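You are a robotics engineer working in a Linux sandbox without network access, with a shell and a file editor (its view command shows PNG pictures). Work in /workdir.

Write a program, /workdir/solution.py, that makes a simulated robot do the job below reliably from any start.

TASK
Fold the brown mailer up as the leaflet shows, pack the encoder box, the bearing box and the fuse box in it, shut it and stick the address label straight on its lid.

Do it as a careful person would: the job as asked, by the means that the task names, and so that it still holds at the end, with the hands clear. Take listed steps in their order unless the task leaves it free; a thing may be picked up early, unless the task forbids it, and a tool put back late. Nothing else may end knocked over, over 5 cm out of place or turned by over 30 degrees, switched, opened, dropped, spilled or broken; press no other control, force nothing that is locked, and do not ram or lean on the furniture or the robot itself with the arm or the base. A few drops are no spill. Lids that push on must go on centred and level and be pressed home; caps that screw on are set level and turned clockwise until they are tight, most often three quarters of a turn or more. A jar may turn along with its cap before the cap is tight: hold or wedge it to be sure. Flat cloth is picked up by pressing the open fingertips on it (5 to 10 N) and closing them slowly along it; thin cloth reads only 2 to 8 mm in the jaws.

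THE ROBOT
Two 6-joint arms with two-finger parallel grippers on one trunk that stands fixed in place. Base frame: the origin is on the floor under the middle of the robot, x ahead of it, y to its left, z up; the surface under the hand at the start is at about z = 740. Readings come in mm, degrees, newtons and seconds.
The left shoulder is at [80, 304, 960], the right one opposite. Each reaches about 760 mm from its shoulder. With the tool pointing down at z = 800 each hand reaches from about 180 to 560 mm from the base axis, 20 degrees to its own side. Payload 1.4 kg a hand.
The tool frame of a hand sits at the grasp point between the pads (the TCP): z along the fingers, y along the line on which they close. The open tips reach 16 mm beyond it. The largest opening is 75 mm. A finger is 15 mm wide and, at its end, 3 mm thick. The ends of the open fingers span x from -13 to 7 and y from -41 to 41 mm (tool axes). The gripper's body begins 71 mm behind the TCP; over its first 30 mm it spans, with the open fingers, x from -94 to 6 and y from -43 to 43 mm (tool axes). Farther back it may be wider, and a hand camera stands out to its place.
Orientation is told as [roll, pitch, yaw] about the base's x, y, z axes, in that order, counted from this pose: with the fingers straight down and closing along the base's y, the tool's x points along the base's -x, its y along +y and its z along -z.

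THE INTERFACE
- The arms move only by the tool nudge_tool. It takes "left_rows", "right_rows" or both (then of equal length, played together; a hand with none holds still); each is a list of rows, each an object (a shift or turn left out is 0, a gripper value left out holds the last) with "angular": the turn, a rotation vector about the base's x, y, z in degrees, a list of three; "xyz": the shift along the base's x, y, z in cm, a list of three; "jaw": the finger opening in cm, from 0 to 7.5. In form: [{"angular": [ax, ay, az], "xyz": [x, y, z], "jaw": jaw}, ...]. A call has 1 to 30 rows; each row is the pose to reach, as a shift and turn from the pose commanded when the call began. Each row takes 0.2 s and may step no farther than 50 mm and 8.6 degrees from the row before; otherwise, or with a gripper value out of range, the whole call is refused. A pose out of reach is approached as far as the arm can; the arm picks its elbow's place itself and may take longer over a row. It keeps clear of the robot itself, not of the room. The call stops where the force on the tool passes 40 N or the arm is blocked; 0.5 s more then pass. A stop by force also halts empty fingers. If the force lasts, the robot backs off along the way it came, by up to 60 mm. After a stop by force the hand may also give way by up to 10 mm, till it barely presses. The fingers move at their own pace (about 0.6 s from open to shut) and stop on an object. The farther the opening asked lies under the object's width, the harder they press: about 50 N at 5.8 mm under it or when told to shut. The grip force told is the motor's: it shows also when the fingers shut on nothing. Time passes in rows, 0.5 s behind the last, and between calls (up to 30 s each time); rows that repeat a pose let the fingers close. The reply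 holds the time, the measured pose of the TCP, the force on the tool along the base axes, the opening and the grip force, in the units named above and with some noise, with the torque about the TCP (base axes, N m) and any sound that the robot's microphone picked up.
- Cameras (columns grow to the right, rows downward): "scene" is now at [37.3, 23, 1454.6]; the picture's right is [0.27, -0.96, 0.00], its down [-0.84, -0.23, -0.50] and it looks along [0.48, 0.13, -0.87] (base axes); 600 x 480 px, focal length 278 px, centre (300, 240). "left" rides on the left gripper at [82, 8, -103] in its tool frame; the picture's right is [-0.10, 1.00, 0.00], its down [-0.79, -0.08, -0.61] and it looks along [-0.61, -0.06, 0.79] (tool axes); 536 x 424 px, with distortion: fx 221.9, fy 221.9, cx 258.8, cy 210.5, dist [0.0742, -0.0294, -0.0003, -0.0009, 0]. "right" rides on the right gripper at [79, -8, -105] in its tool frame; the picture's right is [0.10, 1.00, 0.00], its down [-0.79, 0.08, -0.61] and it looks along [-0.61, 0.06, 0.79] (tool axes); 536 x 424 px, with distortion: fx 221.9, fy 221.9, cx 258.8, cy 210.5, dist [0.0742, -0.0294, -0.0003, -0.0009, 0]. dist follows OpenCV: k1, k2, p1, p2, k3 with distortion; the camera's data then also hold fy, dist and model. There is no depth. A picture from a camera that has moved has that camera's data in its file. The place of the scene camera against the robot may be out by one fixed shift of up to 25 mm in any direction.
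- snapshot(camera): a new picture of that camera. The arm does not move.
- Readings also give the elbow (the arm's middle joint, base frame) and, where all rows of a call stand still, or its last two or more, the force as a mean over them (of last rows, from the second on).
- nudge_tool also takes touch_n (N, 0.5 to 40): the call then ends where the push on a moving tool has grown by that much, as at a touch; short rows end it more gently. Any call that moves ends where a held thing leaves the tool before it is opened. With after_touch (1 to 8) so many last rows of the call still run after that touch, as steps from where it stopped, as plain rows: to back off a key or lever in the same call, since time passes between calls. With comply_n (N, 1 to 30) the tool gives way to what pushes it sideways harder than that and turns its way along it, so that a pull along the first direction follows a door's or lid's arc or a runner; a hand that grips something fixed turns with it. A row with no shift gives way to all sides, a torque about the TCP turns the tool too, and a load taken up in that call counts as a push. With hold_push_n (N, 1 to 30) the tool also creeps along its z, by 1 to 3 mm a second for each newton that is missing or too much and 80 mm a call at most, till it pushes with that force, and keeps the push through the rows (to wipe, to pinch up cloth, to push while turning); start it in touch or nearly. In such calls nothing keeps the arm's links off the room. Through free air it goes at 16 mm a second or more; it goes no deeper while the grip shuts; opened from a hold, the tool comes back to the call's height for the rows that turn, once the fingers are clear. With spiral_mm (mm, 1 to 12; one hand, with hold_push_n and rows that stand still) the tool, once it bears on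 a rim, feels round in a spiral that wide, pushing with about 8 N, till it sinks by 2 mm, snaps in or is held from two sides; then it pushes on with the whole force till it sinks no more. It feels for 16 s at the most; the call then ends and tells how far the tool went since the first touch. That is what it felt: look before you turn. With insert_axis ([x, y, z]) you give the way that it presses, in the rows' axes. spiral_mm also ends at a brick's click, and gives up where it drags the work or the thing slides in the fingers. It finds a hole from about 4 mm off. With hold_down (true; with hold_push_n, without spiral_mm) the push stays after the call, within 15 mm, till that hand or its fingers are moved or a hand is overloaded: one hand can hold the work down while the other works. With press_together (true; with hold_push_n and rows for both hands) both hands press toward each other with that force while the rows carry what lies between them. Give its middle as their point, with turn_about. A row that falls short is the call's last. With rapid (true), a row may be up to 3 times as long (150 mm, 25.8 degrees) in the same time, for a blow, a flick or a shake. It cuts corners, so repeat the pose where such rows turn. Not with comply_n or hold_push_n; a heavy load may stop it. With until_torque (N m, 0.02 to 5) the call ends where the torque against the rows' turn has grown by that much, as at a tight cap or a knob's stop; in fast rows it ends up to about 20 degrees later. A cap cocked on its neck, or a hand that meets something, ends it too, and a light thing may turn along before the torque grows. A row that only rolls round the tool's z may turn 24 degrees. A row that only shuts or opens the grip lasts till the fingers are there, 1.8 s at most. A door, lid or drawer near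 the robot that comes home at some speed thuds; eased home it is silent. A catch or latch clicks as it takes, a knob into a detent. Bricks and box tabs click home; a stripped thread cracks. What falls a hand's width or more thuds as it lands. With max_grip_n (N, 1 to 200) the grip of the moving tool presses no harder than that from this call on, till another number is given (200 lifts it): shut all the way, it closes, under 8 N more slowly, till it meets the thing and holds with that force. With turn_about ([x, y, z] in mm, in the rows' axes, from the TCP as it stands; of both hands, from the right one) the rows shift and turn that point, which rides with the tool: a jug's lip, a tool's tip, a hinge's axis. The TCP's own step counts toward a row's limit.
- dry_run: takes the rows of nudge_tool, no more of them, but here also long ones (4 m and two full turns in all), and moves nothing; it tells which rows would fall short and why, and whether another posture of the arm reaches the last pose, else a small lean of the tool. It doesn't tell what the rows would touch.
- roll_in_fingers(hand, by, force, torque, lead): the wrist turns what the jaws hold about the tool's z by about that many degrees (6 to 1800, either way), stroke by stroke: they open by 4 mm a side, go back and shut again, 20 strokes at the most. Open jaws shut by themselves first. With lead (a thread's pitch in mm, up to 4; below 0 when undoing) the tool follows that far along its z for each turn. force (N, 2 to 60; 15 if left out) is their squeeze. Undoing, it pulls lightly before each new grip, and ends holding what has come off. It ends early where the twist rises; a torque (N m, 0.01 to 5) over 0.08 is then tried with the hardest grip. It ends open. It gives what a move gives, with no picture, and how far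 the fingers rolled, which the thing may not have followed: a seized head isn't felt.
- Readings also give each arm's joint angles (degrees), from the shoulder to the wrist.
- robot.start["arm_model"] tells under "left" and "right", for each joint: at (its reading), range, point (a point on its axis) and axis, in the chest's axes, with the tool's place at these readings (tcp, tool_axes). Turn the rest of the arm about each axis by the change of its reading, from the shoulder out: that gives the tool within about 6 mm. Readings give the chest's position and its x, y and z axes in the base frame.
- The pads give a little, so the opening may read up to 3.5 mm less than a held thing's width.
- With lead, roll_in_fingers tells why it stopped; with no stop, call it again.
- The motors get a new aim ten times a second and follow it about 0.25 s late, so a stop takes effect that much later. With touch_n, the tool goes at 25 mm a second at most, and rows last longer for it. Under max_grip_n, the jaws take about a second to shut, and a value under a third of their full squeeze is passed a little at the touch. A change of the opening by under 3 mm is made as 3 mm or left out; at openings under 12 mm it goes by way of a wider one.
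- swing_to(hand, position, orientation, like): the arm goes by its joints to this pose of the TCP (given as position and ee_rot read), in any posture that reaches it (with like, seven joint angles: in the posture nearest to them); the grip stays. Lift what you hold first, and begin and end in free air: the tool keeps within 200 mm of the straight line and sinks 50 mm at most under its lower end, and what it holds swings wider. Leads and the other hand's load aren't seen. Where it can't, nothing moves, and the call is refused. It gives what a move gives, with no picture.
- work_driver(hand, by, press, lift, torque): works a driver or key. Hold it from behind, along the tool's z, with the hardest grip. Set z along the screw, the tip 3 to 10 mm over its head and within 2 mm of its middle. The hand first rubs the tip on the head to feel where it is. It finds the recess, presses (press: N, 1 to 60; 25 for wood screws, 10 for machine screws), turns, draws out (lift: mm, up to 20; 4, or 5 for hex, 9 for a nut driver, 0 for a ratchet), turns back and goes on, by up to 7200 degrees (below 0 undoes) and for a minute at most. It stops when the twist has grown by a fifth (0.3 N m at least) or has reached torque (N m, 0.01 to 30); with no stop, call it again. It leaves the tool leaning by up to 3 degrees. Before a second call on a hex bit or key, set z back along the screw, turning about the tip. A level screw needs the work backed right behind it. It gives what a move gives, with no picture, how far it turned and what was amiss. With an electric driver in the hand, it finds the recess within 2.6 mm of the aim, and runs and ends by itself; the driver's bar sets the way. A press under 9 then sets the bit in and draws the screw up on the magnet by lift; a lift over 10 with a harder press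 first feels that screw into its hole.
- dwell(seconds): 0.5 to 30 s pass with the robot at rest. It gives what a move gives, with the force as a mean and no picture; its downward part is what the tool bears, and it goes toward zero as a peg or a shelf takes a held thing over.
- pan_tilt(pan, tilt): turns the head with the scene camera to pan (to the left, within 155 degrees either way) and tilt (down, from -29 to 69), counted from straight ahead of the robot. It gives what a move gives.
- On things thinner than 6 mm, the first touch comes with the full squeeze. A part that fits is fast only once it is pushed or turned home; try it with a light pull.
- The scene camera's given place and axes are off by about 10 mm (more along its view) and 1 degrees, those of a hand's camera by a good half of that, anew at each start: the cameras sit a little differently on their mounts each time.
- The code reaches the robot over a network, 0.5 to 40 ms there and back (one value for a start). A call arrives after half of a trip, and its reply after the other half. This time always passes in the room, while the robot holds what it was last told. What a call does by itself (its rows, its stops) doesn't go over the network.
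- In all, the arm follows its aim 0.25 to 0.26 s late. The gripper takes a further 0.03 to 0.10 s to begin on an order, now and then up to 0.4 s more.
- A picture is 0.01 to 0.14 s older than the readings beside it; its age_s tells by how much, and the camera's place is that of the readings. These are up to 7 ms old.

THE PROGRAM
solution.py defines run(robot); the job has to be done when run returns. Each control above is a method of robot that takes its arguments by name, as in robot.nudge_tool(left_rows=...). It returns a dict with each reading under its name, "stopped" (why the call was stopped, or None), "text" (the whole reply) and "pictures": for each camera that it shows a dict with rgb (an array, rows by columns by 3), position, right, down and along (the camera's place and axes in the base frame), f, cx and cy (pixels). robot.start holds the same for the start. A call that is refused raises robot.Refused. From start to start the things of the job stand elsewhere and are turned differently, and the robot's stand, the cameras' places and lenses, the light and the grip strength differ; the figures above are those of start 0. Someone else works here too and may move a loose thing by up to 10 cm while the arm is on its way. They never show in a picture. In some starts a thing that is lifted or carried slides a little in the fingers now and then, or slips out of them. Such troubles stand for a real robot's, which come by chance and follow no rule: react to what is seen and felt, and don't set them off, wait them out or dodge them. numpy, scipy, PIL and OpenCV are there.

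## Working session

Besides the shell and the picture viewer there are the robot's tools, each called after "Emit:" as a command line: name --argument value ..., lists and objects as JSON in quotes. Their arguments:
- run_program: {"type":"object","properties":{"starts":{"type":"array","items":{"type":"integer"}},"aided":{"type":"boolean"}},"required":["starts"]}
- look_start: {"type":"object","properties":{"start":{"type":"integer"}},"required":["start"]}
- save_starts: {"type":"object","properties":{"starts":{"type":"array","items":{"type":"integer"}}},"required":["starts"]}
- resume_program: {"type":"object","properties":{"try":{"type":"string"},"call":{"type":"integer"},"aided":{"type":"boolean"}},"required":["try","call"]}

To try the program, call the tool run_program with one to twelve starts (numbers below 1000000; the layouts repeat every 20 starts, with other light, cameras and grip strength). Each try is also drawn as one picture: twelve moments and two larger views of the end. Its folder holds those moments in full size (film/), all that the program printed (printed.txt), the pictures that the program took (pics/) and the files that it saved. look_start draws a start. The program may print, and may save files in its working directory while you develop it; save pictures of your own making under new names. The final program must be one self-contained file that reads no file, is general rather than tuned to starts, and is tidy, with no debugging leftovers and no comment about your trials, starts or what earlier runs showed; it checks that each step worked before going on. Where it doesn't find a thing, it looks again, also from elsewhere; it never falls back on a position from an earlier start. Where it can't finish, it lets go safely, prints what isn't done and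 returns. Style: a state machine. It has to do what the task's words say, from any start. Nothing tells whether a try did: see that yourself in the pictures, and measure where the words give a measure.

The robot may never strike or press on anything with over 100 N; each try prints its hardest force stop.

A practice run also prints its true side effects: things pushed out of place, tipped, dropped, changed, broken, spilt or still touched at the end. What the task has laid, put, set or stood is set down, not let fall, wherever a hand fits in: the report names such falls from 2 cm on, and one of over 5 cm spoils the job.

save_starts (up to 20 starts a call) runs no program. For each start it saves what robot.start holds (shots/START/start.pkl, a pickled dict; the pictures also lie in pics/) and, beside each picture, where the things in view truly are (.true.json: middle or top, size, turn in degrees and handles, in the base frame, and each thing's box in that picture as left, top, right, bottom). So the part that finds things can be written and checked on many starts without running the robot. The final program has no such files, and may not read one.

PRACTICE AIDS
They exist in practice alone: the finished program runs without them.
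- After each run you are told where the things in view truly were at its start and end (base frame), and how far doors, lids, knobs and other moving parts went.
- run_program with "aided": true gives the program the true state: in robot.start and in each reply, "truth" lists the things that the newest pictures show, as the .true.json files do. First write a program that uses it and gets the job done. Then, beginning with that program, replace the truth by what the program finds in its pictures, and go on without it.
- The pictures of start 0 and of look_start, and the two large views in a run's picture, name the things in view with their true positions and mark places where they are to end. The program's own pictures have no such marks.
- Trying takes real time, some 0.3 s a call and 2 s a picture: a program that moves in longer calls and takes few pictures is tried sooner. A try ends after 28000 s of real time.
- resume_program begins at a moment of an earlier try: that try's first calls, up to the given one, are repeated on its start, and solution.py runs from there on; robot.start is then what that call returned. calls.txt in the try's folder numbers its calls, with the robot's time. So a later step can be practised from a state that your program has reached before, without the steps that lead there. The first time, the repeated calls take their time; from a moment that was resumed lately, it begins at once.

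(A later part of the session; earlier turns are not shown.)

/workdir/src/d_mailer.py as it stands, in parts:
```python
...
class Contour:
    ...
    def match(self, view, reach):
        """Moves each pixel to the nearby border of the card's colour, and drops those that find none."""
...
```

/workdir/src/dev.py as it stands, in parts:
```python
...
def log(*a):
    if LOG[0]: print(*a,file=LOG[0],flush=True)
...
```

```bash
cd /workdir && cat > lg.sh <<'EOF'
#!/bin/bash
# lg.sh run_start from to [grep -v pattern]
r=${1%%_*}; s=${1##*_}; awk -v a=$2 -v b=$3 '{if (match($0,/^ \[[0-9]+\]/)) c=substr($0,3,RLENGTH-3)+0; else if (match($0,/call [0-9]+/)) c=substr($0,RSTART+5,RLENGTH-5)+0; if (c>=a && c<=b) print}' /workdir/runs/${r}_start$s/log.txt | grep -v "${4:-^$}" | sed -E 's/@\[[-0-9,]*\]//g; s/ w0\.0//g; s/ \|[lr] *$//; s/ \|[lr] +\|/ |/; s/\.( |\])/\1/g; s/  +/ /g; s/\[ /[/g' | cut -c1-${W:-170}
EOF
chmod +x lg.sh; ./lg.sh 152_1 30 45; echo; ./lg.sh 152_6 60 191 'enter\|crack:'
```

```text
 [35] SEE 1v 320/410 d[-15.4 -1.5 -0.6] 
 cal miss [0.4 0.8 0.6 0.7 0.5 0.5 0.7 0.8 0.5 0.5 0.8 0.6 0.6 0.8] blank [423.7 -71.3 125.2] [427 -65 126]
 [-0.1 0.3 -0.1 -1.1 -2.4 1.1 -3.8 0.5 -0.7 0.1 -1.1 0 7.9 -2.8 -6.9 -0.7 0.4 -0.1]
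 [-0.3 0 0.9 1 1.2 1.6 3.5 -0.5 -3 0 -1.3 -0 3.4 -4.2 -8.4 0.2 -0.5 -0.2]
== clear call 36 t=57 real=87 M[427 -65 126] 
 box 38_left encoder box (array([255.4, 376.1, 119.5]), 743, 0.85) ([253.0, 381.0, 748.0], 120.0, 0)
 SHORT 39 left hand out of reach, approached as far as the arm can: row 4 (row 4: the arm would meet the robot's body; short by 9.0 mm and 0.0 degrees)
 [39] take_box: l[462,-119,36] e[0,0,0] w74.9 
!! TROUBLE clear a move was cut short (out of reach)
 SHORT 40 left hand out of reach, approached as far as the arm can: row 1 (row 1: the arm would meet the robot's body; short by 3.0 mm and 1.0 degrees)
 [40] free_hands: l[462,-119,36] e[0,0,0] w74.9 
 ROUTE left penalty [2939 28048 0] ends [20 20]
 SHORT 41 left hand out of reach, approached as far as the arm can: row 10 (row 10: joint 6 at its end (1 is at the shoulder); short by 2.0 mm and 7.0 degrees)
 [41] reach<watch: l[324,-24,139] e[0,0,0] w74.9 LOW-63 
== clear call 41 t=75 real=109 M[427 -65 126] 
 box 45_left encoder box (array([256.2, 375 , 119 ]), 743, 0.82) ([253.0, 381.0, 748.0], 120.0, 0)

 [60] take_box: l[117,-205,-1] e[4,1,-1] w73.6 
 [61] take_box: l[113,-204,-1] e[1,2,-1] w53.6 
 [62] take_box: l[113,-204,-2] e[1,2,-2] w47.8 
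 [63] take_box: l[113,-205,36] e[0,1,-4] w47.8 
 [65] leave_box: l[-22,-496,-3] e[11,5,-2] w47.8 
 [66] leave_box: l[-31,-509,52] e[3,-8,-2] w69.7 
== centre call 66 t=113 real=162 M[438 -82 167] 
 WAY cost 788 best goal 11@[380 60 0] ('Drag', 'left', array([0., 0., 0])) [380 60 0]
 [69] slide: l[115,-90,0] e[5,0,0] r[-108,169,0] e[2,-1,0] |l f-:Rfe0 f+:Rfe-1 |r f-:Lw-1 f+:Lw-0
 [70] slide: l[109,-98,0] e[0,-2,1] r[-96,180,0] e[4,2,1] M[441 -82 113] |l f-:Rfe0 f+:Rfe-1 |r f-:Lw-1 f+:Lw-0
 [71] slide: l[98,-105,64] e[-12,4,4] r[-99,173,63] e[-7,-2,3] |l 
 [76] SEE 3v 841/935 d[0.6 4.5 0.1] 
 WAY cost 638 best goal 11@[380 60 0] ('Drag', 'left', array([0., 0., 0])) [380 60 0]
 [79] slide: l[134,13,0] e[4,2,0] r[-210,-7,0] e[0,3,0] |l f-:Ro-0 f+:Ro-1 |r f-:Li-0 f+:Li-0
 STOP 80 stopped in row 13 (right hand): the force on the tool passed its limit at 40 N (the readings are from after the stop); the commanded pose is now the measured on
 [80] slide: l[138,1,1] e[0,0,0] r[-196,81,-2] e[0,0,0] M[462 -52 76] |l f-:Ro-0 f+:Ro-0
!! TROUBLE centre a move was cut short (stopped in row 13 (right hand): the force on the tool passed its limit at 40 N (the readings are from after the stop); the command
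 [81] free_hands: l[142,11,66] e[2,6,-3] 
 [82] free_hands: r[-207,73,67] e[-8,-1,-1] 
 resync right
 resync left
 [91] SEE 3v 756/837 d[-0.6 5.5 1 ] 
== centre call 91 t=162 real=238 M[462 -52 76] 
 WAY cost 558 best goal 11@[380 60 0] ('Drag', 'left', array([0., 0., 0])) [380 60 0]
 [94] slide: l[110,174,0] e[0,4,0] r[-110,-86,1] e[0,4,1] |l f-:Rw-0 f+:Rw-1 |r f-:Lfe0 f+:Lfe0
 [95] slide: l[136,166,-1] e[1,-3,1] r[-123,-61,0] e[-1,1,1] M[408 19 22] |l f-:Rw-1 f+:Rw-1 |r f-:Lfe-0 f+:Lfe0
 [96] slide: l[142,160,65] e[-1,-8,6] r[-113,-61,64] e[5,-8,3] |l 
 [101] SEE 3v 908/963 d[-0.6 3.5 0.9] 
 WAY cost 382 best goal 11@[380 60 0] ('Drag', 'left', array([0., 0., 0])) [380 45 0]
 [104] slide: l[-17,193,1] e[-7,3,1] r[-71,-90,1] e[-1,0,1] |l f-:Lid0 f+:Lid0 |r f-:F0 f+:F1
 [105] slide: l[-9,195,0] e[3,0,0] r[-94,-77,1] e[2,2,1] M[399 39 4] |l f-:Lid-0 f+:Lid-0 |r f-:F0 f-:Lfe0 f+:F1 f+:Lfe0
 [106] slide: l[1,194,69] e[8,-4,9] r[-83,-72,65] e[12,2,5] |l 
 [111] SEE 3v 838/929 d[-2.1 3.5 0.6] 
 [114] SEE 1v 365/414 d[-1.3 3.7 0.6] 
 [145] SEE 1v 364/414 d[-0.9 3.8 0.6] 
 cal miss [1 1.3 0.9 0.5 0.3 3.3 5.4 0.8 0.7 0.8 0.6 0.4 0.3 0.5 1.5 0.5 1.5 1.4 0.6 0.5 0.4 0.9 0.8 0.6 0.6 0.5 0.6 0.7] blank [396.4 43.9 4.9] [399 39 4]
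 [-0.3 -0.1 0.3 3 0.8 -0.2 8.6 1.1 -3.8 -0.4 -0.9 0 -4.4 -1.6 -1.9 -0.1 -1.1 0.4]
 [0.1 -0.1 0.3 -2.4 -1.7 1.6 -8 -1.2 -1 -0 -1 0 3.7 -1.7 -6.2 1.1 0 -0.1]
== fold0 crack the tuck flap call 145 t=259 real=383 M[399 39 4] 
 [148] SEE 2v 451/532 d[-2.7 3.6 0.7] 
 [161] SEE 3v 833/913 d[-2.3 5.5 0.3] T=19/18
== fold1 crack the front wall call 161 t=286 real=428 M[401 26 5] T=18
!! TROUBLE fold1 the mailer does not look as it should
 [166] free_hands: l[-2,-130,101] e[21,-23,-12] w75.0 LOW-14 
 [167] reach<watch: l[-59,179,200] e[1,-1,2] w75.0 LOW-14 
 [171] SEE 3v 833/925 d[-2.3 4.8 0.2] 
== fold1 crack the front wall call 171 t=302 real=449 M[401 26 5] T=18
!! TROUBLE fold1 the mailer does not look as it should
 [176] free_hands: l[-7,-126,78] e[16,-18,-35] w75.0 LOW-14 
 [177] reach<watch: l[-60,176,202] e[1,-4,4] w75.0 LOW-14 
 [181] SEE 3v 827/918 d[-2.7 5.2 0.2] 
== fold1 crack the front wall call 181 t=318 real=471 M[401 26 5] T=18
!! TROUBLE fold1 the mailer does not look as it should
 [186] free_hands: l[2,-131,107] e[24,-30,-10] w75.0 LOW-12 
 [187] reach<watch: l[-59,177,203] e[2,-3,6] w75.0 LOW-12 
 [191] SEE 3v 833/927 d[-2.3 4.8 0.2] 
END fold 1 0 t=335 M[401 26 5] T=18
```

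```bash
cd /workdir && W=150 ./lg.sh 152_2 185 345 'reach\|enter\|rise\|let_go\|press'
```

```text
 [187] sweep: r[-32,-30,50] e[-2,-3,-1] M[398 43 -3] F=111 |r f-:F1 f+:F-0
 [188] raise_front: r[-29,-123,45] e[1,0,-2] M[398 43 -3] F=54
 [195] SEE 3v 547/1017 d[-0.9 -1.8 -0.1] F=54/54
== fold4 turn the left ears in call 195 t=342 real=523 M[398 43 -3] F=54 B=61 Lid=1 T=17
 WAY cost 854 best goal 17@[410 75 -90] ('FrontPinch', 'right', array([-29 , -46.5, 47.5])) [395 60 -60]
 [199] take: r[-31,-55,40] e[0,3,4] w2.1 M[399 48 -3] t1 F=78 B=56 Lid=0 |r f-:F-2 f+:F0
 [200] take: r[-31,-48,40] e[1,3,8] w2.1 M[399 48 -2] F=89 |r f-:F-0 f+:F-1
 [201] slide: r[-29,-49,40] e[4,4,8] w2.2 M[402 69 -58] |r f-:F0 f+:F-2
 [202] leave: r[-27,-91,21] e[0,-2,-3] w70.2 M[402 68 -59] F=54
 [208] SEE 3v 639/893 d[-2.8 -2.6 -0.4] F=55/54
 WAY cost 400 best goal 17@[410 75 -90] ('FrontPinch', 'left', array([-29 , -46.5, 47.5])) [410 75 -90]
 [212] take: l[-31,-51,36] e[-2,4,0] w2.1 M[403 70 -59] F=78 B=53 |l f-:F-4
 [213] take: l[-30,-46,36] e[-2,2,4] w2.1 M[403 70 -59] F=89 |l f-:F-2 f+:F1
 [214] slide: l[-31,-45,36] e[-3,0,4] w2.1 M[411 80 -88] |l f-:F-2 f+:F1
 [215] leave: l[-32,-85,22] e[0,4,-1] w69.9 M[418 77 -90] F=54 B=55
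 [221] SEE 3v 804/863 d[-1.9 -2.1 -0.5] F=55/54
 [224] SEE 2v 448/500 d[-1.4 -2.9 -0.4] 
 [228] fold_ear: l[-117,-99,25] e[0,-1,0] 
 [229] fold_ear: l[-78,-62,46] e[1,-5,-1] M[426 73 -95] F=82 Lfe=8 |l f-:F-2 f-:Lfe-5
 [230] fold_ear: l[-161,-68,64] e[-2,5,1] M[426 73 -95] F=54 Lfe=6
 [232] fold_ear: l[-128,80,24] e[1,1,-2] |l f+:Lbe0
 [233] fold_ear: l[-80,34,46] e[4,1,-1] M[422 75 -93] B=61 Lbe=19
 [234] fold_ear: l[-169,41,65] e[-3,3,1] 
 [237] crack: l[-202,-37,1] e[-3,1,-1] w74.5 |l f+:Li-2
 [238] crack: l[-202,-36,-2] e[0,2,-1] w74.2 |l f-:Lo-1 f-:Lt-1 f-:Li1 f+:Li-2
 [239] crack: l[-203,-36,-1] e[-2,3,-1] w72.5 F[-2,4,20] M[422 75 -93] Li=2 |l f-:Lo1 f-:Lt-1 f-:Li-0 f+:Li-2
 [240] crack: l[-200,-37,16] e[-1,2,0] w69.5 F[-4,4,22] M[422 75 -93] B=60 Lt=1 Li=28 |l f-:Lo2 f-:Lt0 f-:Li0 f+:Li-2
 [241] crack: l[-201,-37,17] e[-4,2,1] w65.7 M[422 75 -93] Lt=3 Li=27 |l f-:Lt0 f-:Li-1 f+:Li-2
 [242] crack: l[-214,-38,56] e[-4,1,1] w72.7 M[422 75 -93] Lt=-0 Li=8
 [248] SEE 3v 849/912 d[-1.4 -2.1 0 ] Li=7/8 Lfe=6/6 Lbe=16/17
!! TROUBLE fold4 failed to turn the left ears in
 [253] SEE 3v 854/906 d[-1.1 -2.5 0 ] 
== fold4 turn the left ears in call 253 t=453 real=716 M[422 75 -93] F=54 B=60 T=17 Li=8 Lfe=6 Lbe=17
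 [256] SEE 2v 433/486 d[-1.4 -2.2 0.2] 
 [260] fold_ear: l[-116,-100,25] e[1,-2,0] 
 [261] fold_ear: l[-91,-57,44] e[-10,-2,-3] M[429 71 -97] F=80 Lfe=20 |l f-:F-0 f-:Lfe-4 f+:F-0 f+:Lfe0
 [262] fold_ear: l[-163,-66,63] e[-3,5,-1] M[429 71 -97] F=54 Lfe=10
 [264] fold_ear: l[-125,79,27] e[2,0,-1] 
 [265] fold_ear: l[-82,26,46] e[4,2,0] M[429 71 -97] Lbe=19
 [266] fold_ear: l[-169,32,65] e[-2,3,1] 
 [272] SEE 3v 828/905 d[-2.3 -1.6 -0.5] Li=8/8 Lfe=11/10 Lbe=19/19
!! TROUBLE fold4 failed to turn the left ears in
 [277] SEE 3v 839/907 d[-2 -1.8 -0.6] 
== fold4 turn the left ears in call 277 t=497 real=784 M[429 71 -97] F=54 B=61 T=17 Li=8 Lfe=10 Lbe=19
 WAY cost 365 best goal 21@[395 75 -90] ('FrontPinch', 'left', array([-29 , -46.5, 47.5])) [395 75 -90]
 [281] take: l[-30,-53,39] e[-1,2,3] w2.1 M[431 71 -97] F=79 B=56 |l f-:F-2 f+:F1
 [282] take: l[-29,-46,39] e[0,2,7] w2.1 M[431 71 -97] F=89 |l f-:F-1 f+:F0
 [283] slide: l[-30,-49,39] e[1,16,7] w2.1 M[415 72 -91] F=86 |l f-:F-1 f+:F0
 [284] leave: l[-33,-94,21] e[-4,1,-3] w69.8 M[409 75 -91] F=54 B=55 |l f+:F1
 [290] SEE 3v 815/896 d[-2.2 -2.2 0.2] F=55/54
 [293] SEE 2v 410/463 d[-1.6 -2.8 0.4] 
 [297] fold_ear: l[-117,-99,25] e[0,0,0] 
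 [298] fold_ear: l[-82,-44,42] e[-1,-1,-4] M[410 75 -91] F=48 Lfe=105 |l f-:Lfe1 f+:Lfe1
 [299] fold_ear: l[-163,-50,63] e[-2,3,0] M[410 75 -91] Lfe=52
 [301] fold_ear: l[-116,97,25] e[1,0,-1] 
 [302] fold_ear: l[-80,40,45] e[1,1,-1] M[410 75 -91] B=53 Lbe=106 |l f-:Lbe-0 f+:Lbe-0
 [303] fold_ear: l[-163,51,62] e[-2,1,-1] M[410 75 -91] Lbe=52
 [309] SEE 3v 831/973 d[-1.9 -2.2 -0 ] Li=8/8 Lfe=52/52 Lbe=53/52
== fold5 roll the left side in call 309 t=562 real=895 M[410 75 -91] F=49 B=53 T=17 Li=8 Lfe=52 Lbe=52
 [312] SEE 2v 419/477 d[-1.6 -2.3 0.1] 
 [317] curl_side: l[-98,-4,133] e[1,1,-1] M[410 75 -91] F=46 Lo=68 Lt=14 Li=27 Lfe=73 Lbe=74 |l f-:Li-1 f+:Li1
 [318] curl_side: l[-159,-4,68] e[-1,1,-2] M[410 75 -91] Lo=44 Lt=3 Li=14 Lfe=52 Lbe=53 |l f-:Li-3
 [319] curl_side: l[-82,-4,77] e[-3,1,-2] w48.6 M[410 75 -91] Lo=98 Lt=10 Li=20 Lfe=102 Lbe=102 |l f-:Li-0
 [320] curl_side: l[-69,-4,68] e[2,1,7] w54.3 M[410 75 -91] B=48 Lo=106 Lt=21 Li=26 Lfe=112 Lbe=113 |l f-:Li-1
 [321] curl_side: l[-71,-4,59] e[5,1,6] w45.6 M[410 75 -91] Lo=100 Lt=69 Lfe=104 Lbe=104 |l f-:Li-1
 [322] curl_side: l[-73,-5,46] e[2,0,4] w38.1 M[410 75 -91] Lo=88 Lt=105 Li=22 Lfe=88 Lbe=88 |l f-:Li-1 f+:Lo1
 [323] seat_tab: l[-81,-4,32] e[0,1,15] w21.3 M[410 75 -91] Lo=86 Lt=147 Li=8 Lbe=87 |l f-:Li0 f+:Lo-2 f+:Lt-2
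 [324] seat_tab: l[-81,-4,33] e[3,1,28] w21.1 F[-2,2,21] |l f-:Li0 f+:Lo-2 f+:Lt-2
 [325] seat_tab: l[-81,-4,32] e[0,1,14] w21.1 |l f-:Li0 f+:Lo-2 f+:Lt-2
 [326] seat_tab: l[-82,-4,33] e[2,1,28] w21.1 F[-1,3,22] M[410 75 -91] B=46 |l f-:Li0 f+:Lo-2 f+:Lt-2
 [327] seat_tab: l[-82,-4,32] e[-1,1,15] w20.9 |l f-:Li0 f+:Lo-2 f+:Lt-2
 [328] seat_tab: l[-82,-4,33] e[3,2,29] w20.8 F[1,2,22] |l f-:Li0 f+:Lo-2 f+:Lt-2
 [329] seat_tab: l[-82,-4,32] e[-1,1,14] w20.8 |l f-:Li0 f+:Lo-2 f+:Lt-2
 [330] seat_tab: l[-82,-4,33] e[2,2,28] w20.7 F[-2,4,21] M[410 75 -91] B=45 Lt=149 Li=7 |l f-:Li1 f+:Lo-2 f+:Lt-2 f+:Li2
 [331] seat_tab: l[-82,-4,32] e[-1,1,15] w20.7 |l f-:Li0 f+:Lo-2 f+:Lt-2 f+:Li2
 [332] seat_tab: l[-82,-3,33] e[3,2,29] w20.5 F[0,3,22] |l f-:Li0 f+:Lo-3 f+:Lt-3 f+:Li1
 [333] seat_tab: l[-82,-4,32] e[-1,1,15] w20.7 |l f-:Li0 f+:Lo-2 f+:Lt-2 f+:Li2
 [334] seat_tab: l[-82,-3,33] e[2,2,28] w20.5 F[0,4,22] M[410 75 -91] Lt=151 Li=6 |l f-:Li0 f+:Lo-2 f+:Lt-2 f+:Li1
 [335] seat_tab: l[-82,-4,32] e[-1,2,14] w20.5 |l f-:Li0 f+:Lo-2 f+:Lt-2 f+:Li1
 [336] roll_side: l[-79,-5,103] e[-4,1,4] w30.9 M[411 75 -91] Lo=54 Lt=92 Li=12 Lfe=60 Lbe=60
 [342] SEE 3v 739/1008 d[-2.6 -2.6 -0.1] Lt=46/92! Li=30/12! Lbe=58/60
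!! TROUBLE fold5 failed to roll the left side in
```

```bash
cd /workdir && for s in 3 5; do echo "-- $s"; grep -h 'curl_side\|roll_side\|SOUND\|TROUB\|^== fold[4-7]' runs/152_start$s/log.txt | sed -E 's/@\[[-0-9,]*\]//g; s/ w0\.0//g; s/M\[[^]]*\] //; s/ [LR][fb]e=[0-9]*//g; s/ \|.*//' | cut -c1-130; done; echo; grep -h 'seat_tab' runs/152_start5/log.txt | head -5 |  sed -E 's/@\[[-0-9,]*\]//g; s/ w0\.0//g; s/M\[[^]]*\] //; s/ [LR][fb]e=[0-9]*//g'
```

```text
-- 3
== fold4 turn the left ears in call 187 t=322 real=496 F=55 B=62 Lid=1 T=15
!! TROUBLE fold4 failed to turn the left ears in
== fold4 turn the left ears in call 232 t=409 real=643 F=55 B=49 T=15 Li=9-2
!! TROUBLE fold4 failed to turn the left ears in
== fold4 turn the left ears in call 252 t=443 real=698 F=49 B=49 T=15 Li=9-1
== fold5 roll the left side in call 267 t=474 real=747 F=42 B=49 T=15 Li=9-1
 [275] curl_side: l[-98,-6,132] e[0,-1,-1] Lo=69 Lt=13 Li=26
 [276] curl_side: l[-161,-8,70] e[-3,-3,0] Lo=41 Lt=5 Li=16
 [277] curl_side: l[-82,-6,78] e[-2,-1,-1] w48.8 Lo=98 Lt=9 Li=19
 [278] curl_side: l[-68,-6,67] e[3,-1,6] w55.2 Lo=104 Lt=27 Li=26
 [279] curl_side: l[-74,-5,57] e[2,-1,5] w45.5 Lo=96 Lt=77
 [280] curl_side: l[-75,-6,46] e[1,-1,4] w37.6 Lo=85 Lt=108 Li=21
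   SOUND 290 heard: click
 [293] roll_side: l[-74,-1,102] e[1,5,3] w29.7 Lt=83 Li=96
== fold6 turn the right ears in call 303 t=535 real=857 F=43 B=47 T=15 Lo=88 Lt=83 Li=96-1
== fold7 roll the right side in call 359 t=646 real=1049 F=48 B=55 T=15 Lo=89 Lt=82 Li=97 Ri=8
 [369] curl_side: l[102,6,129] e[1,1,-4] Ro=67 Rt=14 Ri=26
 [370] curl_side: l[163,4,66] e[2,-1,-3] Ro=42 Rt=4 Ri=14
 [371] curl_side: l[85,5,78] e[3,0,-1] w49.1 Ro=96 Rt=10 Ri=19
 [372] curl_side: l[72,6,69] e[-2,0,7] w54.1 Ro=103 Rt=23 Ri=25
 [373] curl_side: l[72,5,59] e[-6,-1,6] w46.2 Ro=99 Rt=71
 [374] curl_side: l[73,8,45] e[-6,2,2] w37.4 Ro=87 Rt=107 Ri=22
 [388] roll_side: l[78,7,102] e[1,1,4] w30.6 Ro=51 Rt=71 Ri=35
!! TROUBLE fold7 failed to roll the right side in
== fold7 roll the right side in call 399 t=709 real=1204 F=48 B=53 T=15 Lo=88 Lt=84 Li=96 Ro=51 Rt=71 Ri=35
 [409] curl_side: l[96,4,132] e[-6,-2,-2] 
 [410] curl_side: l[162,5,65] e[1,0,-4] 
 [411] curl_side: l[82,6,81] e[-2,0,2] w49.1 Ro=55 Rt=89 Ri=38
 [412] curl_side: l[67,6,71] e[-8,0,10] w54.8 Rt=96 Ri=45
 [413] curl_side: l[70,5,60] e[-9,-1,7] w45.8 Ro=50 Rt=98 Ri=44
 [414] curl_side: l[75,4,52] e[-5,-2,10] w37.6 Ro=46 Ri=46
 [428] roll_side: l[71,3,101] e[-3,-3,3] w30.1 Ro=42 Rt=71 Ri=37
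!! TROUBLE fold7 failed to roll the right side in
== fold7 roll the right side in call 439 t=772 real=1380 t1 F=29 B=29 T=15 Lo=79 Lt=86 Li=93 Ro=42 Rt=71 Ri=37
!! TROUBLE fold7 the mailer does not look as it should
-- 5
== fold4 turn the left ears in call 175 t=301 real=446 F=55 B=61 Lid=1 T=20
!! TROUBLE fold4 failed to turn the left ears in
== fold4 turn the left ears in call 233 t=413 real=624 F=55 B=61 T=20 Li=8
== fold5 roll the left side in call 273 t=491 real=750 F=48 B=56 T=20 Lt=-2 Li=8
 [281] curl_side: l[-98,-6,133] e[-1,-1,-1] F=46 Lo=64 Lt=15 Li=33
 [282] curl_side: l[-160,-6,68] e[-3,-1,-2] Lo=41 Lt=5 Li=17
 [283] curl_side: l[-82,-7,78] e[-3,-2,-1] w48.7 Lo=96 Lt=12 Li=26
 [284] curl_side: l[-68,-8,69] e[2,-2,8] w54.0 Lo=103 Lt=19 Li=33
 [285] curl_side: l[-71,-8,59] e[3,-2,6] w46.2 Lo=97 Lt=64 Li=34
 [286] curl_side: l[-74,-8,45] e[1,-2,3] w38.3 Lo=86 Lt=102 Li=28
   SOUND 289 heard: click
 [294] roll_side: l[-77,-4,100] e[-2,5,2] w29.8 
== fold6 turn the right ears in call 304 t=543 real=838 F=46 B=47 T=20 Lo=88 Lt=92 Li=87
== fold7 roll the right side in call 356 t=651 real=1017 F=47 B=48 T=20 Lo=88 Lt=90 Li=90 Ri=8
 [366] curl_side: l[104,6,132] e[-1,0,-1] Ro=65 Rt=15 Ri=28
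 [367] curl_side: l[165,8,69] e[1,2,-1] Ro=41 Rt=5 Ri=15
 [368] curl_side: l[89,7,76] e[4,1,-3] w48.5 Ro=94 Rt=13 Ri=22
 [369] curl_side: l[71,8,66] e[-6,1,4] w54.2 Ro=105 Rt=25 Ri=26
 [370] curl_side: l[76,7,62] e[-6,1,9] w45.6 Ro=97 Rt=66
 [371] curl_side: l[78,7,45] e[-3,1,3] w37.7 Ro=81 Rt=112 Ri=21
   SOUND 378 heard: click
 [382] roll_side: l[77,-1,102] e[-1,-7,3] w30.3 

 [288] seat_tab: l[-85,-12,21] e[-5,-4,4] w16.3 Lo=85 Lt=80 Li=95 |l f-:Li0 f+:Lo-3 f+:Lt-3
 [290] seat_tab: l[-84,-10,0] e[0,-2,-4] w9.4 Lo=88 Lt=91 Li=89 |l f-:floor0 f-:Lt1 f-:Li0 f+:floor0 f+:Lo-3 f+:Lt-3 f+:Lbe2
 [291] seat_tab: l[-82,-11,15] e[-1,-3,-3] w16.5 t2 Ro=2 |l f+:Lo-3 f+:Lt-3 f+:Lbe2
 [292] seat_tab: l[-85,-11,0] e[-2,-3,-5] w10.8 Lo=89 Ro=0 |l f-:floor-0 f-:Lt1 f-:Li-1 f+:floor1 f+:Lo-1 f+:Lt-1
 [293] seat_tab: l[-86,-10,17] e[-4,-1,0] w15.8 Lo=88 |l f+:Lo0 f+:Lt0
```

```bash
cd /workdir && W=175 ./lg.sh 152_5 383 700 'reach\|enter\|rise\|let_go\|press\|take_wall\|leave_wall\|take_box\|shut:\|^ *\(File\|return\|self\|\~\|\^\|fit\|rig\|brown\|values\)' | grep -v '^\s*$' | head -90
```

```text
 resync right
 resync left
 [392] SEE 3v 917/1017 d[3.9 1.4 -0.1] Lt=86/90 Li=94/90!
== fold8 set the walls upright call 392 t=710 real=1146 M[411 82 90] F=47 B=48 T=20 Lo=88 Lt=90 Li=90 Lfe=88 Lbe=88 Ro=88 Rt=86 Ri=93 Rfe=88 Rbe=88
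 WAY cost 551 best goal 11@[380 60 0] ('WallGrip', 'left', array([87.7, -1 , 61 ])) [380 60 -360]
 [397] slide: l[84,-1,48] e[1,0,3] w9.1 M[380 59 1] |l f-:Rt1 f-:Ri1 f+:Ro-2 f+:Rt-2
 [403] SEE 3v 901/1009 d[2.2 -0.1 0.6] F=48/47 Lt=86/90 Li=94/90!
 [406] SEE 2v 267/320 d[2.1 -0.3 0.9] Lt=86/90 Li=94/90!
 [410] set_walls: l[-29,88,42] e[2,2,5] M[381 60 0] B=52 Lid=21 |l f-:B-1 f-:Lid-1 body:Lid-3
 [411] set_walls: l[-31,63,49] e[0,7,-3] M[381 60 0] B=78 Lid=7 Lo=90 Lbe=89 Ri=92 Rbe=89 |l f-:B1
 [412] set_walls: l[-31,62,50] e[0,12,-4] M[381 60 0] Lt=89 Li=90 |l f-:B1
 [415] set_walls: r[-35,-84,31] e[-1,-1,-2] M[381 54 2] B=88 Rfe=89 |r f+:F-6
 [416] set_walls: r[-35,-64,49] e[-1,-5,-2] M[382 59 2] t4 F=65 B=90 |r f-:F-4 f+:F-3
 [417] set_walls: l[-31,55,53] e[0,2,-1] r[-34,-53,54] e[0,0,1] M[383 59 2] t5 F=78 |r f-:F-3 f+:F-5
 [418] set_walls: l[-28,103,54] e[3,1,1] r[-35,-100,54] e[0,-1,0] M[383 59 1] |l 
 [423] SEE 3v 1113/1161 d[2.5 1.7 0.2] F=90/89 Lo=87/90 Li=94/92
== fold9 fold the right wing call 423 t=768 real=1267 M[383 59 1] F=89 B=91 Lid=7 T=20 Lo=90 Lt=88 Li=92 Lfe=89 Lbe=89 Ro=88 Rt=87 Ri=92 Rfe=89 Rbe=89
 WAY cost 600 best goal 100@[380 60 -80] ('WallGrip', 'left', array([-34 , -46.5, 65.5])) [380 60 -440]
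 [428] slide: l[-27,-46,52] e[-2,-2,2] w2.8 M[375 60 -79] F=91 |l f-:F-0 f+:F0
 [434] SEE 3v 1064/1078 d[2.8 0.8 0.2] F=88/91 Li=94/92
 [437] SEE 2v 417/438 d[3.3 -0.6 0.1] Li=94/92
 [443] fold_wing: r[125,57,115] e[0,-5,-7] 
 [444] fold_wing: r[35,36,117] e[0,-1,-2] M[378 60 -78] Lid=2 Rw=172 |r f-:Rw-1 f+:Lid-5 f+:Rw-5
 [445] fold_wing: r[100,-9,112] e[0,0,0] M[378 60 -79] Rw=92
 [446] fold_wing: r[128,-6,137] e[3,2,0] M[377 60 -79] B=89 Lid=4
 [452] SEE 3v 1092/1100 d[3.4 0.7 0.6] Lid=3/4 Li=94/92 Rw=94/92
== fold10 fold the left wing call 452 t=827 real=1398 M[377 60 -79] F=90 B=89 Lid=4 T=20 Lo=90 Lt=88 Li=92 Lfe=89 Lbe=89 Ro=90 Rt=87 Ri=92 Rfe=89 Rbe=89 Rw=92
 [455] SEE 2v 440/468 d[2.6 2.4 0.4] Li=94/92 Rw=94/92
 [461] fold_wing: l[-127,69,120] e[-2,-2,0] 
 [462] fold_wing: l[-37,40,119] e[-1,-2,-1] M[381 61 -80] Lid=-0 Lw=172 |l f-:Lid-4 f-:Lw-5 f+:Lw-1
 [463] fold_wing: l[-101,0,119] e[-1,5,2] M[381 61 -80] Lw=94
 [464] fold_wing: l[-129,0,148] e[-4,5,6] M[381 61 -80] Lid=4
 [470] SEE 3v 1083/1099 d[3.6 0.4 0.7] Lid=4/4 Li=94/92 Lw=95/94
== fold11 open the lid call 470 t=864 real=1464 M[381 61 -80] F=89 B=89 Lid=4 T=20 Lo=90 Lt=88 Li=92 Lfe=89 Lbe=89 Lw=94 Ro=90 Rt=87 Ri=92 Rfe=89 Rbe=89 Rw=92
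 WAY cost 390 best goal 11@[380 45 -50] ('WallGrip', 'right', array([34 , -46.5, 65.5])) [380 45 -410]
 [475] slide: r[28,-47,54] e[1,6,4] w2.8 M[387 43 -53] t3 F=87 |r f+:F-3
 [481] SEE 3v 1121/1190 d[3.5 1 0.7] F=87/89 B=91/89 Lid=5/7 Lt=86/88 Li=94/91 Ri=94/92 Rw=94/92
 [484] SEE 2v 423/451 d[3 1.4 0.1] Lt=86/88 Li=94/91 Ri=94/92 Rw=94/92
 [490] open_lid: l[-39,143,106] e[4,-2,0] M[399 51 -54] F=88 B=86 Lid=-69 T=12 |l f-:T1 f+:T-0
 [491] open_lid: l[-41,75,184] e[-1,-4,3] M[398 51 -53] t1 B=89 Lid=-34 T=15
 [492] open_lid: l[-32,83,230] e[7,3,8] 
 [498] SEE 3v 1144/1258 d[3 1.2 -0.1] Lid=-35/-33 T=15/15 Lt=86/89 Li=94/90! Rt=86/88 Ri=94/91 Rw=94/92
== fold12 bend the tuck flap call 498 t=909 real=1546 M[398 50 -53] F=89 B=89 Lid=-33 T=15 Lo=90 Lt=89 Li=90 Lfe=89 Lbe=89 Lw=93 Ro=90 Rt=88 Ri=91 Rfe=89 Rbe=89 Rw=92
 [501] SEE 2v 467/483 d[2.3 1.6 -0.4] Lt=87/89 Li=95/90! Rt=86/88 Ri=94/91 Rw=94/92
 [507] bend_tuck: l[-2,108,184] e[0,-1,1] w14.0 
 [508] bend_tuck: l[-3,108,180] e[-1,-2,-3] w2.5 M[400 51 -54] Lid=-32 T=14 |l f-:T-0 f+:T-2
 [509] bend_tuck: l[-4,127,93] e[1,7,11] w2.5 M[402 50 -54] Lid=-98 T=112 |l f-:T-0 f+:T-2
 [511] bend_tuck: l[-3,114,160] e[2,1,0] w2.5 M[402 50 -54] Lid=-52 T=60 |l f-:T-0 f+:T-1
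 [512] bend_tuck: l[-25,109,200] e[5,0,2] w40.5 
 [518] SEE 3v 1137/1264 d[3.4 0.3 -0.2] Lid=-52/-52 T=61/60 Lt=87/89 Li=95/90! Rt=86/88 Ri=94/91 Rw=94/92
== pack0 call 518 t=949 real=1643 M[402 50 -54] F=90 B=89 Lid=-52 T=60 Lo=90 Lt=89 Li=90 Lfe=89 Lbe=89 Lw=93 Ro=90 Rt=88 Ri=91 Rfe=89 Rbe=89 Rw=92
 WAY cost 390 best goal 62@[395 15 -50] ('WallGrip', 'right', array([34 , -46.5, 65.5])) [410 30 -410]
 [523] slide: r[31,-46,49] e[-2,1,-1] w2.8 M[406 32 -51] |r f-:F0 f+:F-1
 [529] SEE 3v 1112/1222 d[3 1.3 0.7] F=89/90 Lt=87/89 Li=95/90! Rt=86/88 Ri=94/91 Rfe=87/89 Rw=94/92
 ROUTE left penalty [0 2753 0] ends [20 20]
 box 532_left encoder box (array([431.4, 509.4, 30.2]), 741, 0.81) ([430.0, 509.0, 748.0], 30.0, 0)
 box 534_left encoder box (array([430.6, 510 , 30.3]), 741, 0.79) ([430.0, 509.0, 748.0], 30.0, 0)
 [541] SEE 2v 884/903 d[3.5 1.3 0.6] Lt=87/89 Li=95/90! Rt=86/88 Ri=94/91 Rfe=87/89 Rw=94/92
 [543] pack: l[-2,2,109] e[-2,-1,1] w51.6 
 [544] leave_box: l[-2,2,19] e[-2,-1,3] w51.6 |l f-:F-0 f+:B-2 f+:Lid-2
 [545] leave_box: l[2,1,108] e[2,-1,0] w56.6 M[407 33 -51] F=89
 [546] pack: l[-190,-22,114] e[-1,-4,1] w56.6 
 [551] SEE 3v 1114/1214 d[2.9 0.7 0.2] Lt=87/90 Li=96/90! Lw=95/93 Rt=86/88 Ri=94/91 Rfe=87/89 Rw=94/92
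 box 550_left encoder box (array([415.9, 26.7, 127.6]), 743, 0.66) ([410.0, 34.0, 751.0], -51.0, 0)
 box 551_right encoder box (array([413.9, 39 , 127.6]), 743, 0.48) ([410.0, 34.0, 751.0], -51.0, 0)
== pack1 call 551 t=1008 real=1735 M[407 33 -51] F=89 B=89 Lid=-52 T=60 Lo=90 Lt=90 Li=90 Lfe=89 Lbe=89 Lw=93 Ro=90 Rt=88 Ri=91 Rfe=89 Rbe=89 Rw=92
 WAY cost 372 best goal 62@[395 15 -50] ('WallGrip', 'right', array([34 , -46.5, 65.5])) [410 30 -410]
 [556] slide: r[28,-47,51] e[-3,-1,1] w2.8 M[406 30 -50] |r f-:F-0 f+:F0
 [562] SEE 3v 1103/1206 d[2.8 1.2 -0.1] F=89/90 Li=96/90! Lfe=87/89 Lw=95/93 Rt=86/88 Ri=94/91 Rfe=87/89 Rbe=87/89
 box 564_left bearing box (array([548.9, 464.8, 18.8]), 737, 0.87) ([546.0, 462.0, 748.0], -161.0, 0)
 box 566_left bearing box (array([548.4, 462.6, 18.9]), 738, 0.83) ([546.0, 462.0, 748.0], -161.0, 0)
 [573] SEE 2v 877/892 d[3.3 1.1 -0.2] Li=96/90! Lfe=87/89 Lbe=87/89 Lw=95/93 Rt=86/88 Ri=94/91 Rfe=87/89 Rbe=87/89
 [575] pack: l[-1,2,105] e[-1,-1,-3] w47.8 
 [576] leave_box: l[-5,0,21] e[-5,-3,-2] w47.8 |l f-:F1 f+:B1 f+:Lid1
 [577] leave_box: l[1,2,110] e[1,1,2] w52.8 M[407 31 -51] 
 [578] pack: l[-191,-22,113] e[-2,0,0] w52.8 
 [583] SEE 3v 1119/1230 d[2.8 1 0.4] Li=96/90! Lfe=87/89 Lbe=87/89 Lw=95/93 Rt=86/88 Ri=94/91 Rfe=86/89 Rbe=87/89
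 box 582_left bearing box (array([411.5, 28.6, 128.7]), 759, 0.69) ([406.0, 35.0, 767.0], 129.0, 0)
 box 583_right bearing box (array([410 , 40 , 129.9]), 759, 0.49) ([406.0, 35.0, 767.0], 129.0, 0)
== pack2 call 583 t=1057 real=1815 M[407 31 -51] F=90 B=89 Lid=-52 T=60 Lo=90 Lt=90 Li=90 Lfe=89 Lbe=89 Lw=93 Ro=90 Rt=88 Ri=91 Rfe=89 Rbe=89 Rw=92
 box 585_left fuse box (array([322.1, 493.9, 37.3]), 742, 0.79) ([323.0, 493.0, 748.0], -143.0, 0)
 [592] SEE 2v 887/910 d[2.9 1.5 0.3] Li=96/90! Lfe=87/89 Lbe=87/89 Lw=95/93 Rt=86/88 Ri=94/91 Rfe=86/89 Rbe=87/89
 [594] pack: l[-2,5,109] e[-2,2,1] w41.3 
 [595] leave_box: l[-2,4,42] e[-2,1,3] w41.3 
 [596] leave_box: l[3,5,110] e[3,2,2] w47.3 
 [597] pack: l[-193,-18,113] e[-3,-1,0] w47.3 
 [602] SEE 3v 1131/1237 d[3.2 1.3 0.4] Li=96/90! Lfe=87/89 Lbe=87/89 Rt=86/88 Ri=94/91 Rfe=86/89 Rbe=87/89
 box 601_left fuse box (array([416.1, 32.3, 128.7]), 775, 0.69) ([411.0, 35.0, 783.0], 129.0, 0)
 box 602_right fuse box (array([415.7, 40.1, 128 ]), 775, 0.83) ([411.0, 35.0, 783.0], 129.0, 0)
== shut call 602 t=1084 real=1851 M[407 31 -51] F=90 B=89 Lid=-52 T=60 Lo=90 Lt=90 Li=90 Lfe=89 Lbe=89 Lw=93 Ro=90 Rt=88 Ri=91 Rfe=89 Rbe=89 Rw=92grep: warning: stray \ before ~
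```

```bash
cd /workdir && sed -n '/^class Mailer/,$p' src/d_mailer.py; ls runs/152_start6/fit_16*
```

```text
class Mailer:
    """Where the mailer lies and how far each of its creases is bent."""

    def __init__(self, place, angles=None):
        self.place = np.array(place, float)
        self.angles = np.zeros(len(PANELS)) if angles is None else np.array(angles, float)
        self.pose = flat_pose(place[0], place[1], TABLE + CARD, place[2])
        self.frames = [self.pose]
        for panel, angle in zip(PANELS[1:], self.angles[1:]):
            R = turn(np.array([panel.out[1], -panel.out[0], 0]) * angle)
            self.frames.append(self.frames[INDEX[panel.parent]] * Pose(panel.hinge - R @ panel.hinge, R))
        self.origins = np.array([frame.p for frame in self.frames])
        self.axes = np.array([frame.R for frame in self.frames])

    def __getitem__(self, name):
        return self.angles[INDEX[name]]

    def frame(self, name):
        return self.frames[INDEX[name]]

    def bent(self, changes):
        angles = self.angles.copy()
        for name, angle in changes.items():
            angles[INDEX[name]] = angle
        return Mailer(self.place, angles)

    def locate(self, points, owners):
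        return self.origins[owners] + np.einsum("nij,nj->ni", self.axes[owners], points)

    def skin(self):
        """Points all over what stands up from the table."""
        points = self.locate(SKIN, SKIN_PANEL)
        return points[points[:, 2] > TABLE + 2 * CARD]

    def changed(self, change):
        return Mailer(self.place + change[:3], self.angles + change[3:])

    def silhouette(self, view):
        """The pixels that it covers, at half size."""
        mask = np.zeros_like(view.light[::2, ::2], np.uint8)
        pixels = np.round(np.clip(view.project(self.locate(CORNERS, CORNER_PANEL)), -4000, 4000) * 8).astype(np.int32)
        for i in range(len(PANELS)):
            cv2.fillPoly(mask, [pixels[CORNER_PANEL == i]], 1, shift=4)
        return mask > 0

    def covers(self, eye, rays, faces=(0, -CARD)):
        """Which rays from the eye meet the card."""
        start = np.einsum("pij,pi->pj", self.axes, eye - self.origins)[:, None]
        way = rays @ self.axes
        hit = np.zeros(len(rays), bool)
        for z in faces:
            reach = (z - start[..., 2]) / (way[..., 2] + 1e-9)
            cell = np.clip((start[..., :2] + way[..., :2] * reach[..., None] + 300) * 2 + 0.5, 0, 1199).astype(int)
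            hit |= ((PANEL_MAP[cell[..., 1], cell[..., 0]] == np.arange(len(PANELS))[:, None]) & (reach > 0)).any(0)
        return hit


class Contour:
    """The points at which a view should see the card against something else."""

    def __init__(self, view, mailer):
        axes = mailer.axes[RIM_PANEL]
        eye = np.einsum("nij,ni->nj", axes, view.pose.p - mailer.origins[RIM_PANEL]) - RIM
        face = -np.sign(eye[:, 2] * (eye * RIM_OUT).sum(1))
        points = RIM + Z * face[:, None] * CARD / 2
        world = mailer.locate(points, RIM_PANEL)
        pixels = view.project(world)
        tangent = view.project(mailer.locate(points + np.cross(Z, RIM_OUT), RIM_PANEL)) - pixels
        normal = unit(np.c_[-tangent[:, 1], tangent[:, 0]] + 1e-9)
        inward = view.project(mailer.locate(points - 0.2 * RIM_OUT - Z * face[:, None] * 0.2, RIM_PANEL)) - pixels
        normal *= -np.sign((normal * inward).sum(1, keepdims=True))
        free = sample(view.open, pixels, 0) == 1
        keep = np.nonzero(view.sees(world, pixels) & free & (np.linalg.norm(tangent, axis=1) > 0.12))[0]
        for gap in (2.0, 5.0):
            if len(keep):
                keep = keep[~mailer.covers(view.pose.p, view.rays(pixels[keep] + gap * normal[keep]))]
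        self.index, self.points, self.owners = keep, points[keep], RIM_PANEL[keep]
        self.pixels, self.normal = pixels[keep], normal[keep]
        self.weight = np.minimum(np.linalg.norm(tangent[keep], axis=1), 1) ** 0.5

    def select(self, chosen):
        for name, values in list(vars(self).items()):
            setattr(self, name, values[chosen])
        return self

    def match(self, view, reach):
        """Moves each pixel to the nearby border of the card's colour, and drops those that find none."""
        offsets = np.arange(-reach - 2, reach + 2.01, 0.5)
        strips = self.pixels[:, None] + self.normal[:, None] * offsets[:, None]
        brown, tint, shade, free = (sample(image, strips, 0) for image in (view.brown, view.tint, view.shade, view.open))
        step = brown[:, :-6] - brown[:, 6:]
        strength = np.clip(tint[:, :-8], 0, 1) - np.clip(tint[:, 8:], 0, 1)
        strength[(np.minimum(free[:, 8:], free[:, :-8]) < 1) | (shade[:, 8:] < 0.3)] = 0
        best = (strength * (1 - 0.3 * (offsets[4:-4] / (reach + 1)) ** 2)).argmax(1)
        step = np.where(np.abs(np.arange(step.shape[1]) - 1 - best[:, None]) <= 4, step, 0)
        weight = np.maximum(step - 0.7 * step.max(1, keepdims=True), 0) + 1e-9
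        self.pixels = self.pixels + self.normal * ((weight * offsets[3:-3]).sum(1) / weight.sum(1))[:, None]
        return self.select(strength[np.arange(len(best)), best] > 0.4)

    def misses(self, view, mailer):
        return ((view.project(mailer.locate(self.points, self.owners)) - self.pixels) * self.normal).sum(1)
runs/152_start6/fit_161.pkl
runs/152_start6/fit_165.pkl
```

```bash
cd /workdir; ls; wc -l src/*.py; cat mk.sh; cat exp.py; cat lg.sh; cat fk.sh
```

```text
__pycache__
cal1.pkl
cal1.py
cal2.py
cal3.pkl
cal3.py
cal4.py
cal5.py
cam.py
ck.py
ed.py
exp.py
expbase.py
fake.py
fit0.py
fk.sh
kin.py
lay.py
lg.sh
lib0.py
mk.sh
old
p.sh
pics
runs
shots
solution.py
src
start0
t1.py
t10.py
t11.py
t12.py
t13.py
t14.py
t15.py
t16.py
t17.py
t18.py
t2.py
t3.py
t4.py
t5.py
t6.py
t7.py
t8.py
t9.py
v
vt.py
   207 src/a_geom.py
   301 src/b_motion.py
    95 src/c_camera.py
   182 src/d_mailer.py
   151 src/dev.py
   149 src/e_fit.py
   491 src/f_work.py
   175 src/g_scene.py
   317 src/h_plan.py
   473 src/i_job.py
  2541 total
#!/bin/bash
cd /workdir; cat src/[a-z]_*.py src/dev.py ${1:-exp.py} > solution.py; python3 -m py_compile solution.py
Job.MOST_TRIES=3
#!/bin/bash
# lg.sh run_start from to [grep -v pattern]
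r=${1%%_*}; s=${1##*_}; awk -v a=$2 -v b=$3 '{if (match($0,/^ \[[0-9]+\]/)) c=substr($0,3,RLENGTH-3)+0; else if (match($0,/call [0-9]+/)) c=substr($0,RSTART+5,RLENGTH-5)+0; if (c>=a && c<=b) print}' /workdir/runs/${r}_start$s/log.txt | grep -v "${4:-^$}" | sed -E 's/@\[[-0-9,]*\]//g; s/ w0\.0//g; s/ \|[lr] *$//; s/ \|[lr] +\|/ |/; s/\.( |\])/\1/g; s/  +/ /g; s/\[ /[/g' | cut -c1-${W:-170}
#!/bin/bash
cd /workdir; A=(); B=(); i=0; for s in "$@"; do if ((i++%2)); then B+=($s); else A+=($s); fi; done
(timeout 570 python3 fake.py ${A[@]} > v/f1.txt 2>&1 & timeout 570 python3 fake.py ${B[@]} > v/f2.txt 2>&1; wait); cat v/f1.txt v/f2.txt | grep -v '^The m'; for s in "$@"; do grep 'WAY\|LOW\|ROUTE\|TROUB' v/fake$s.txt | sed 's/array//; s/  */ /g' | awk -v s=$s '/WAY/{split($0,a," "); if (a[6]+0<400) next} {print s": "$0}' | cut -c1-150; done
```

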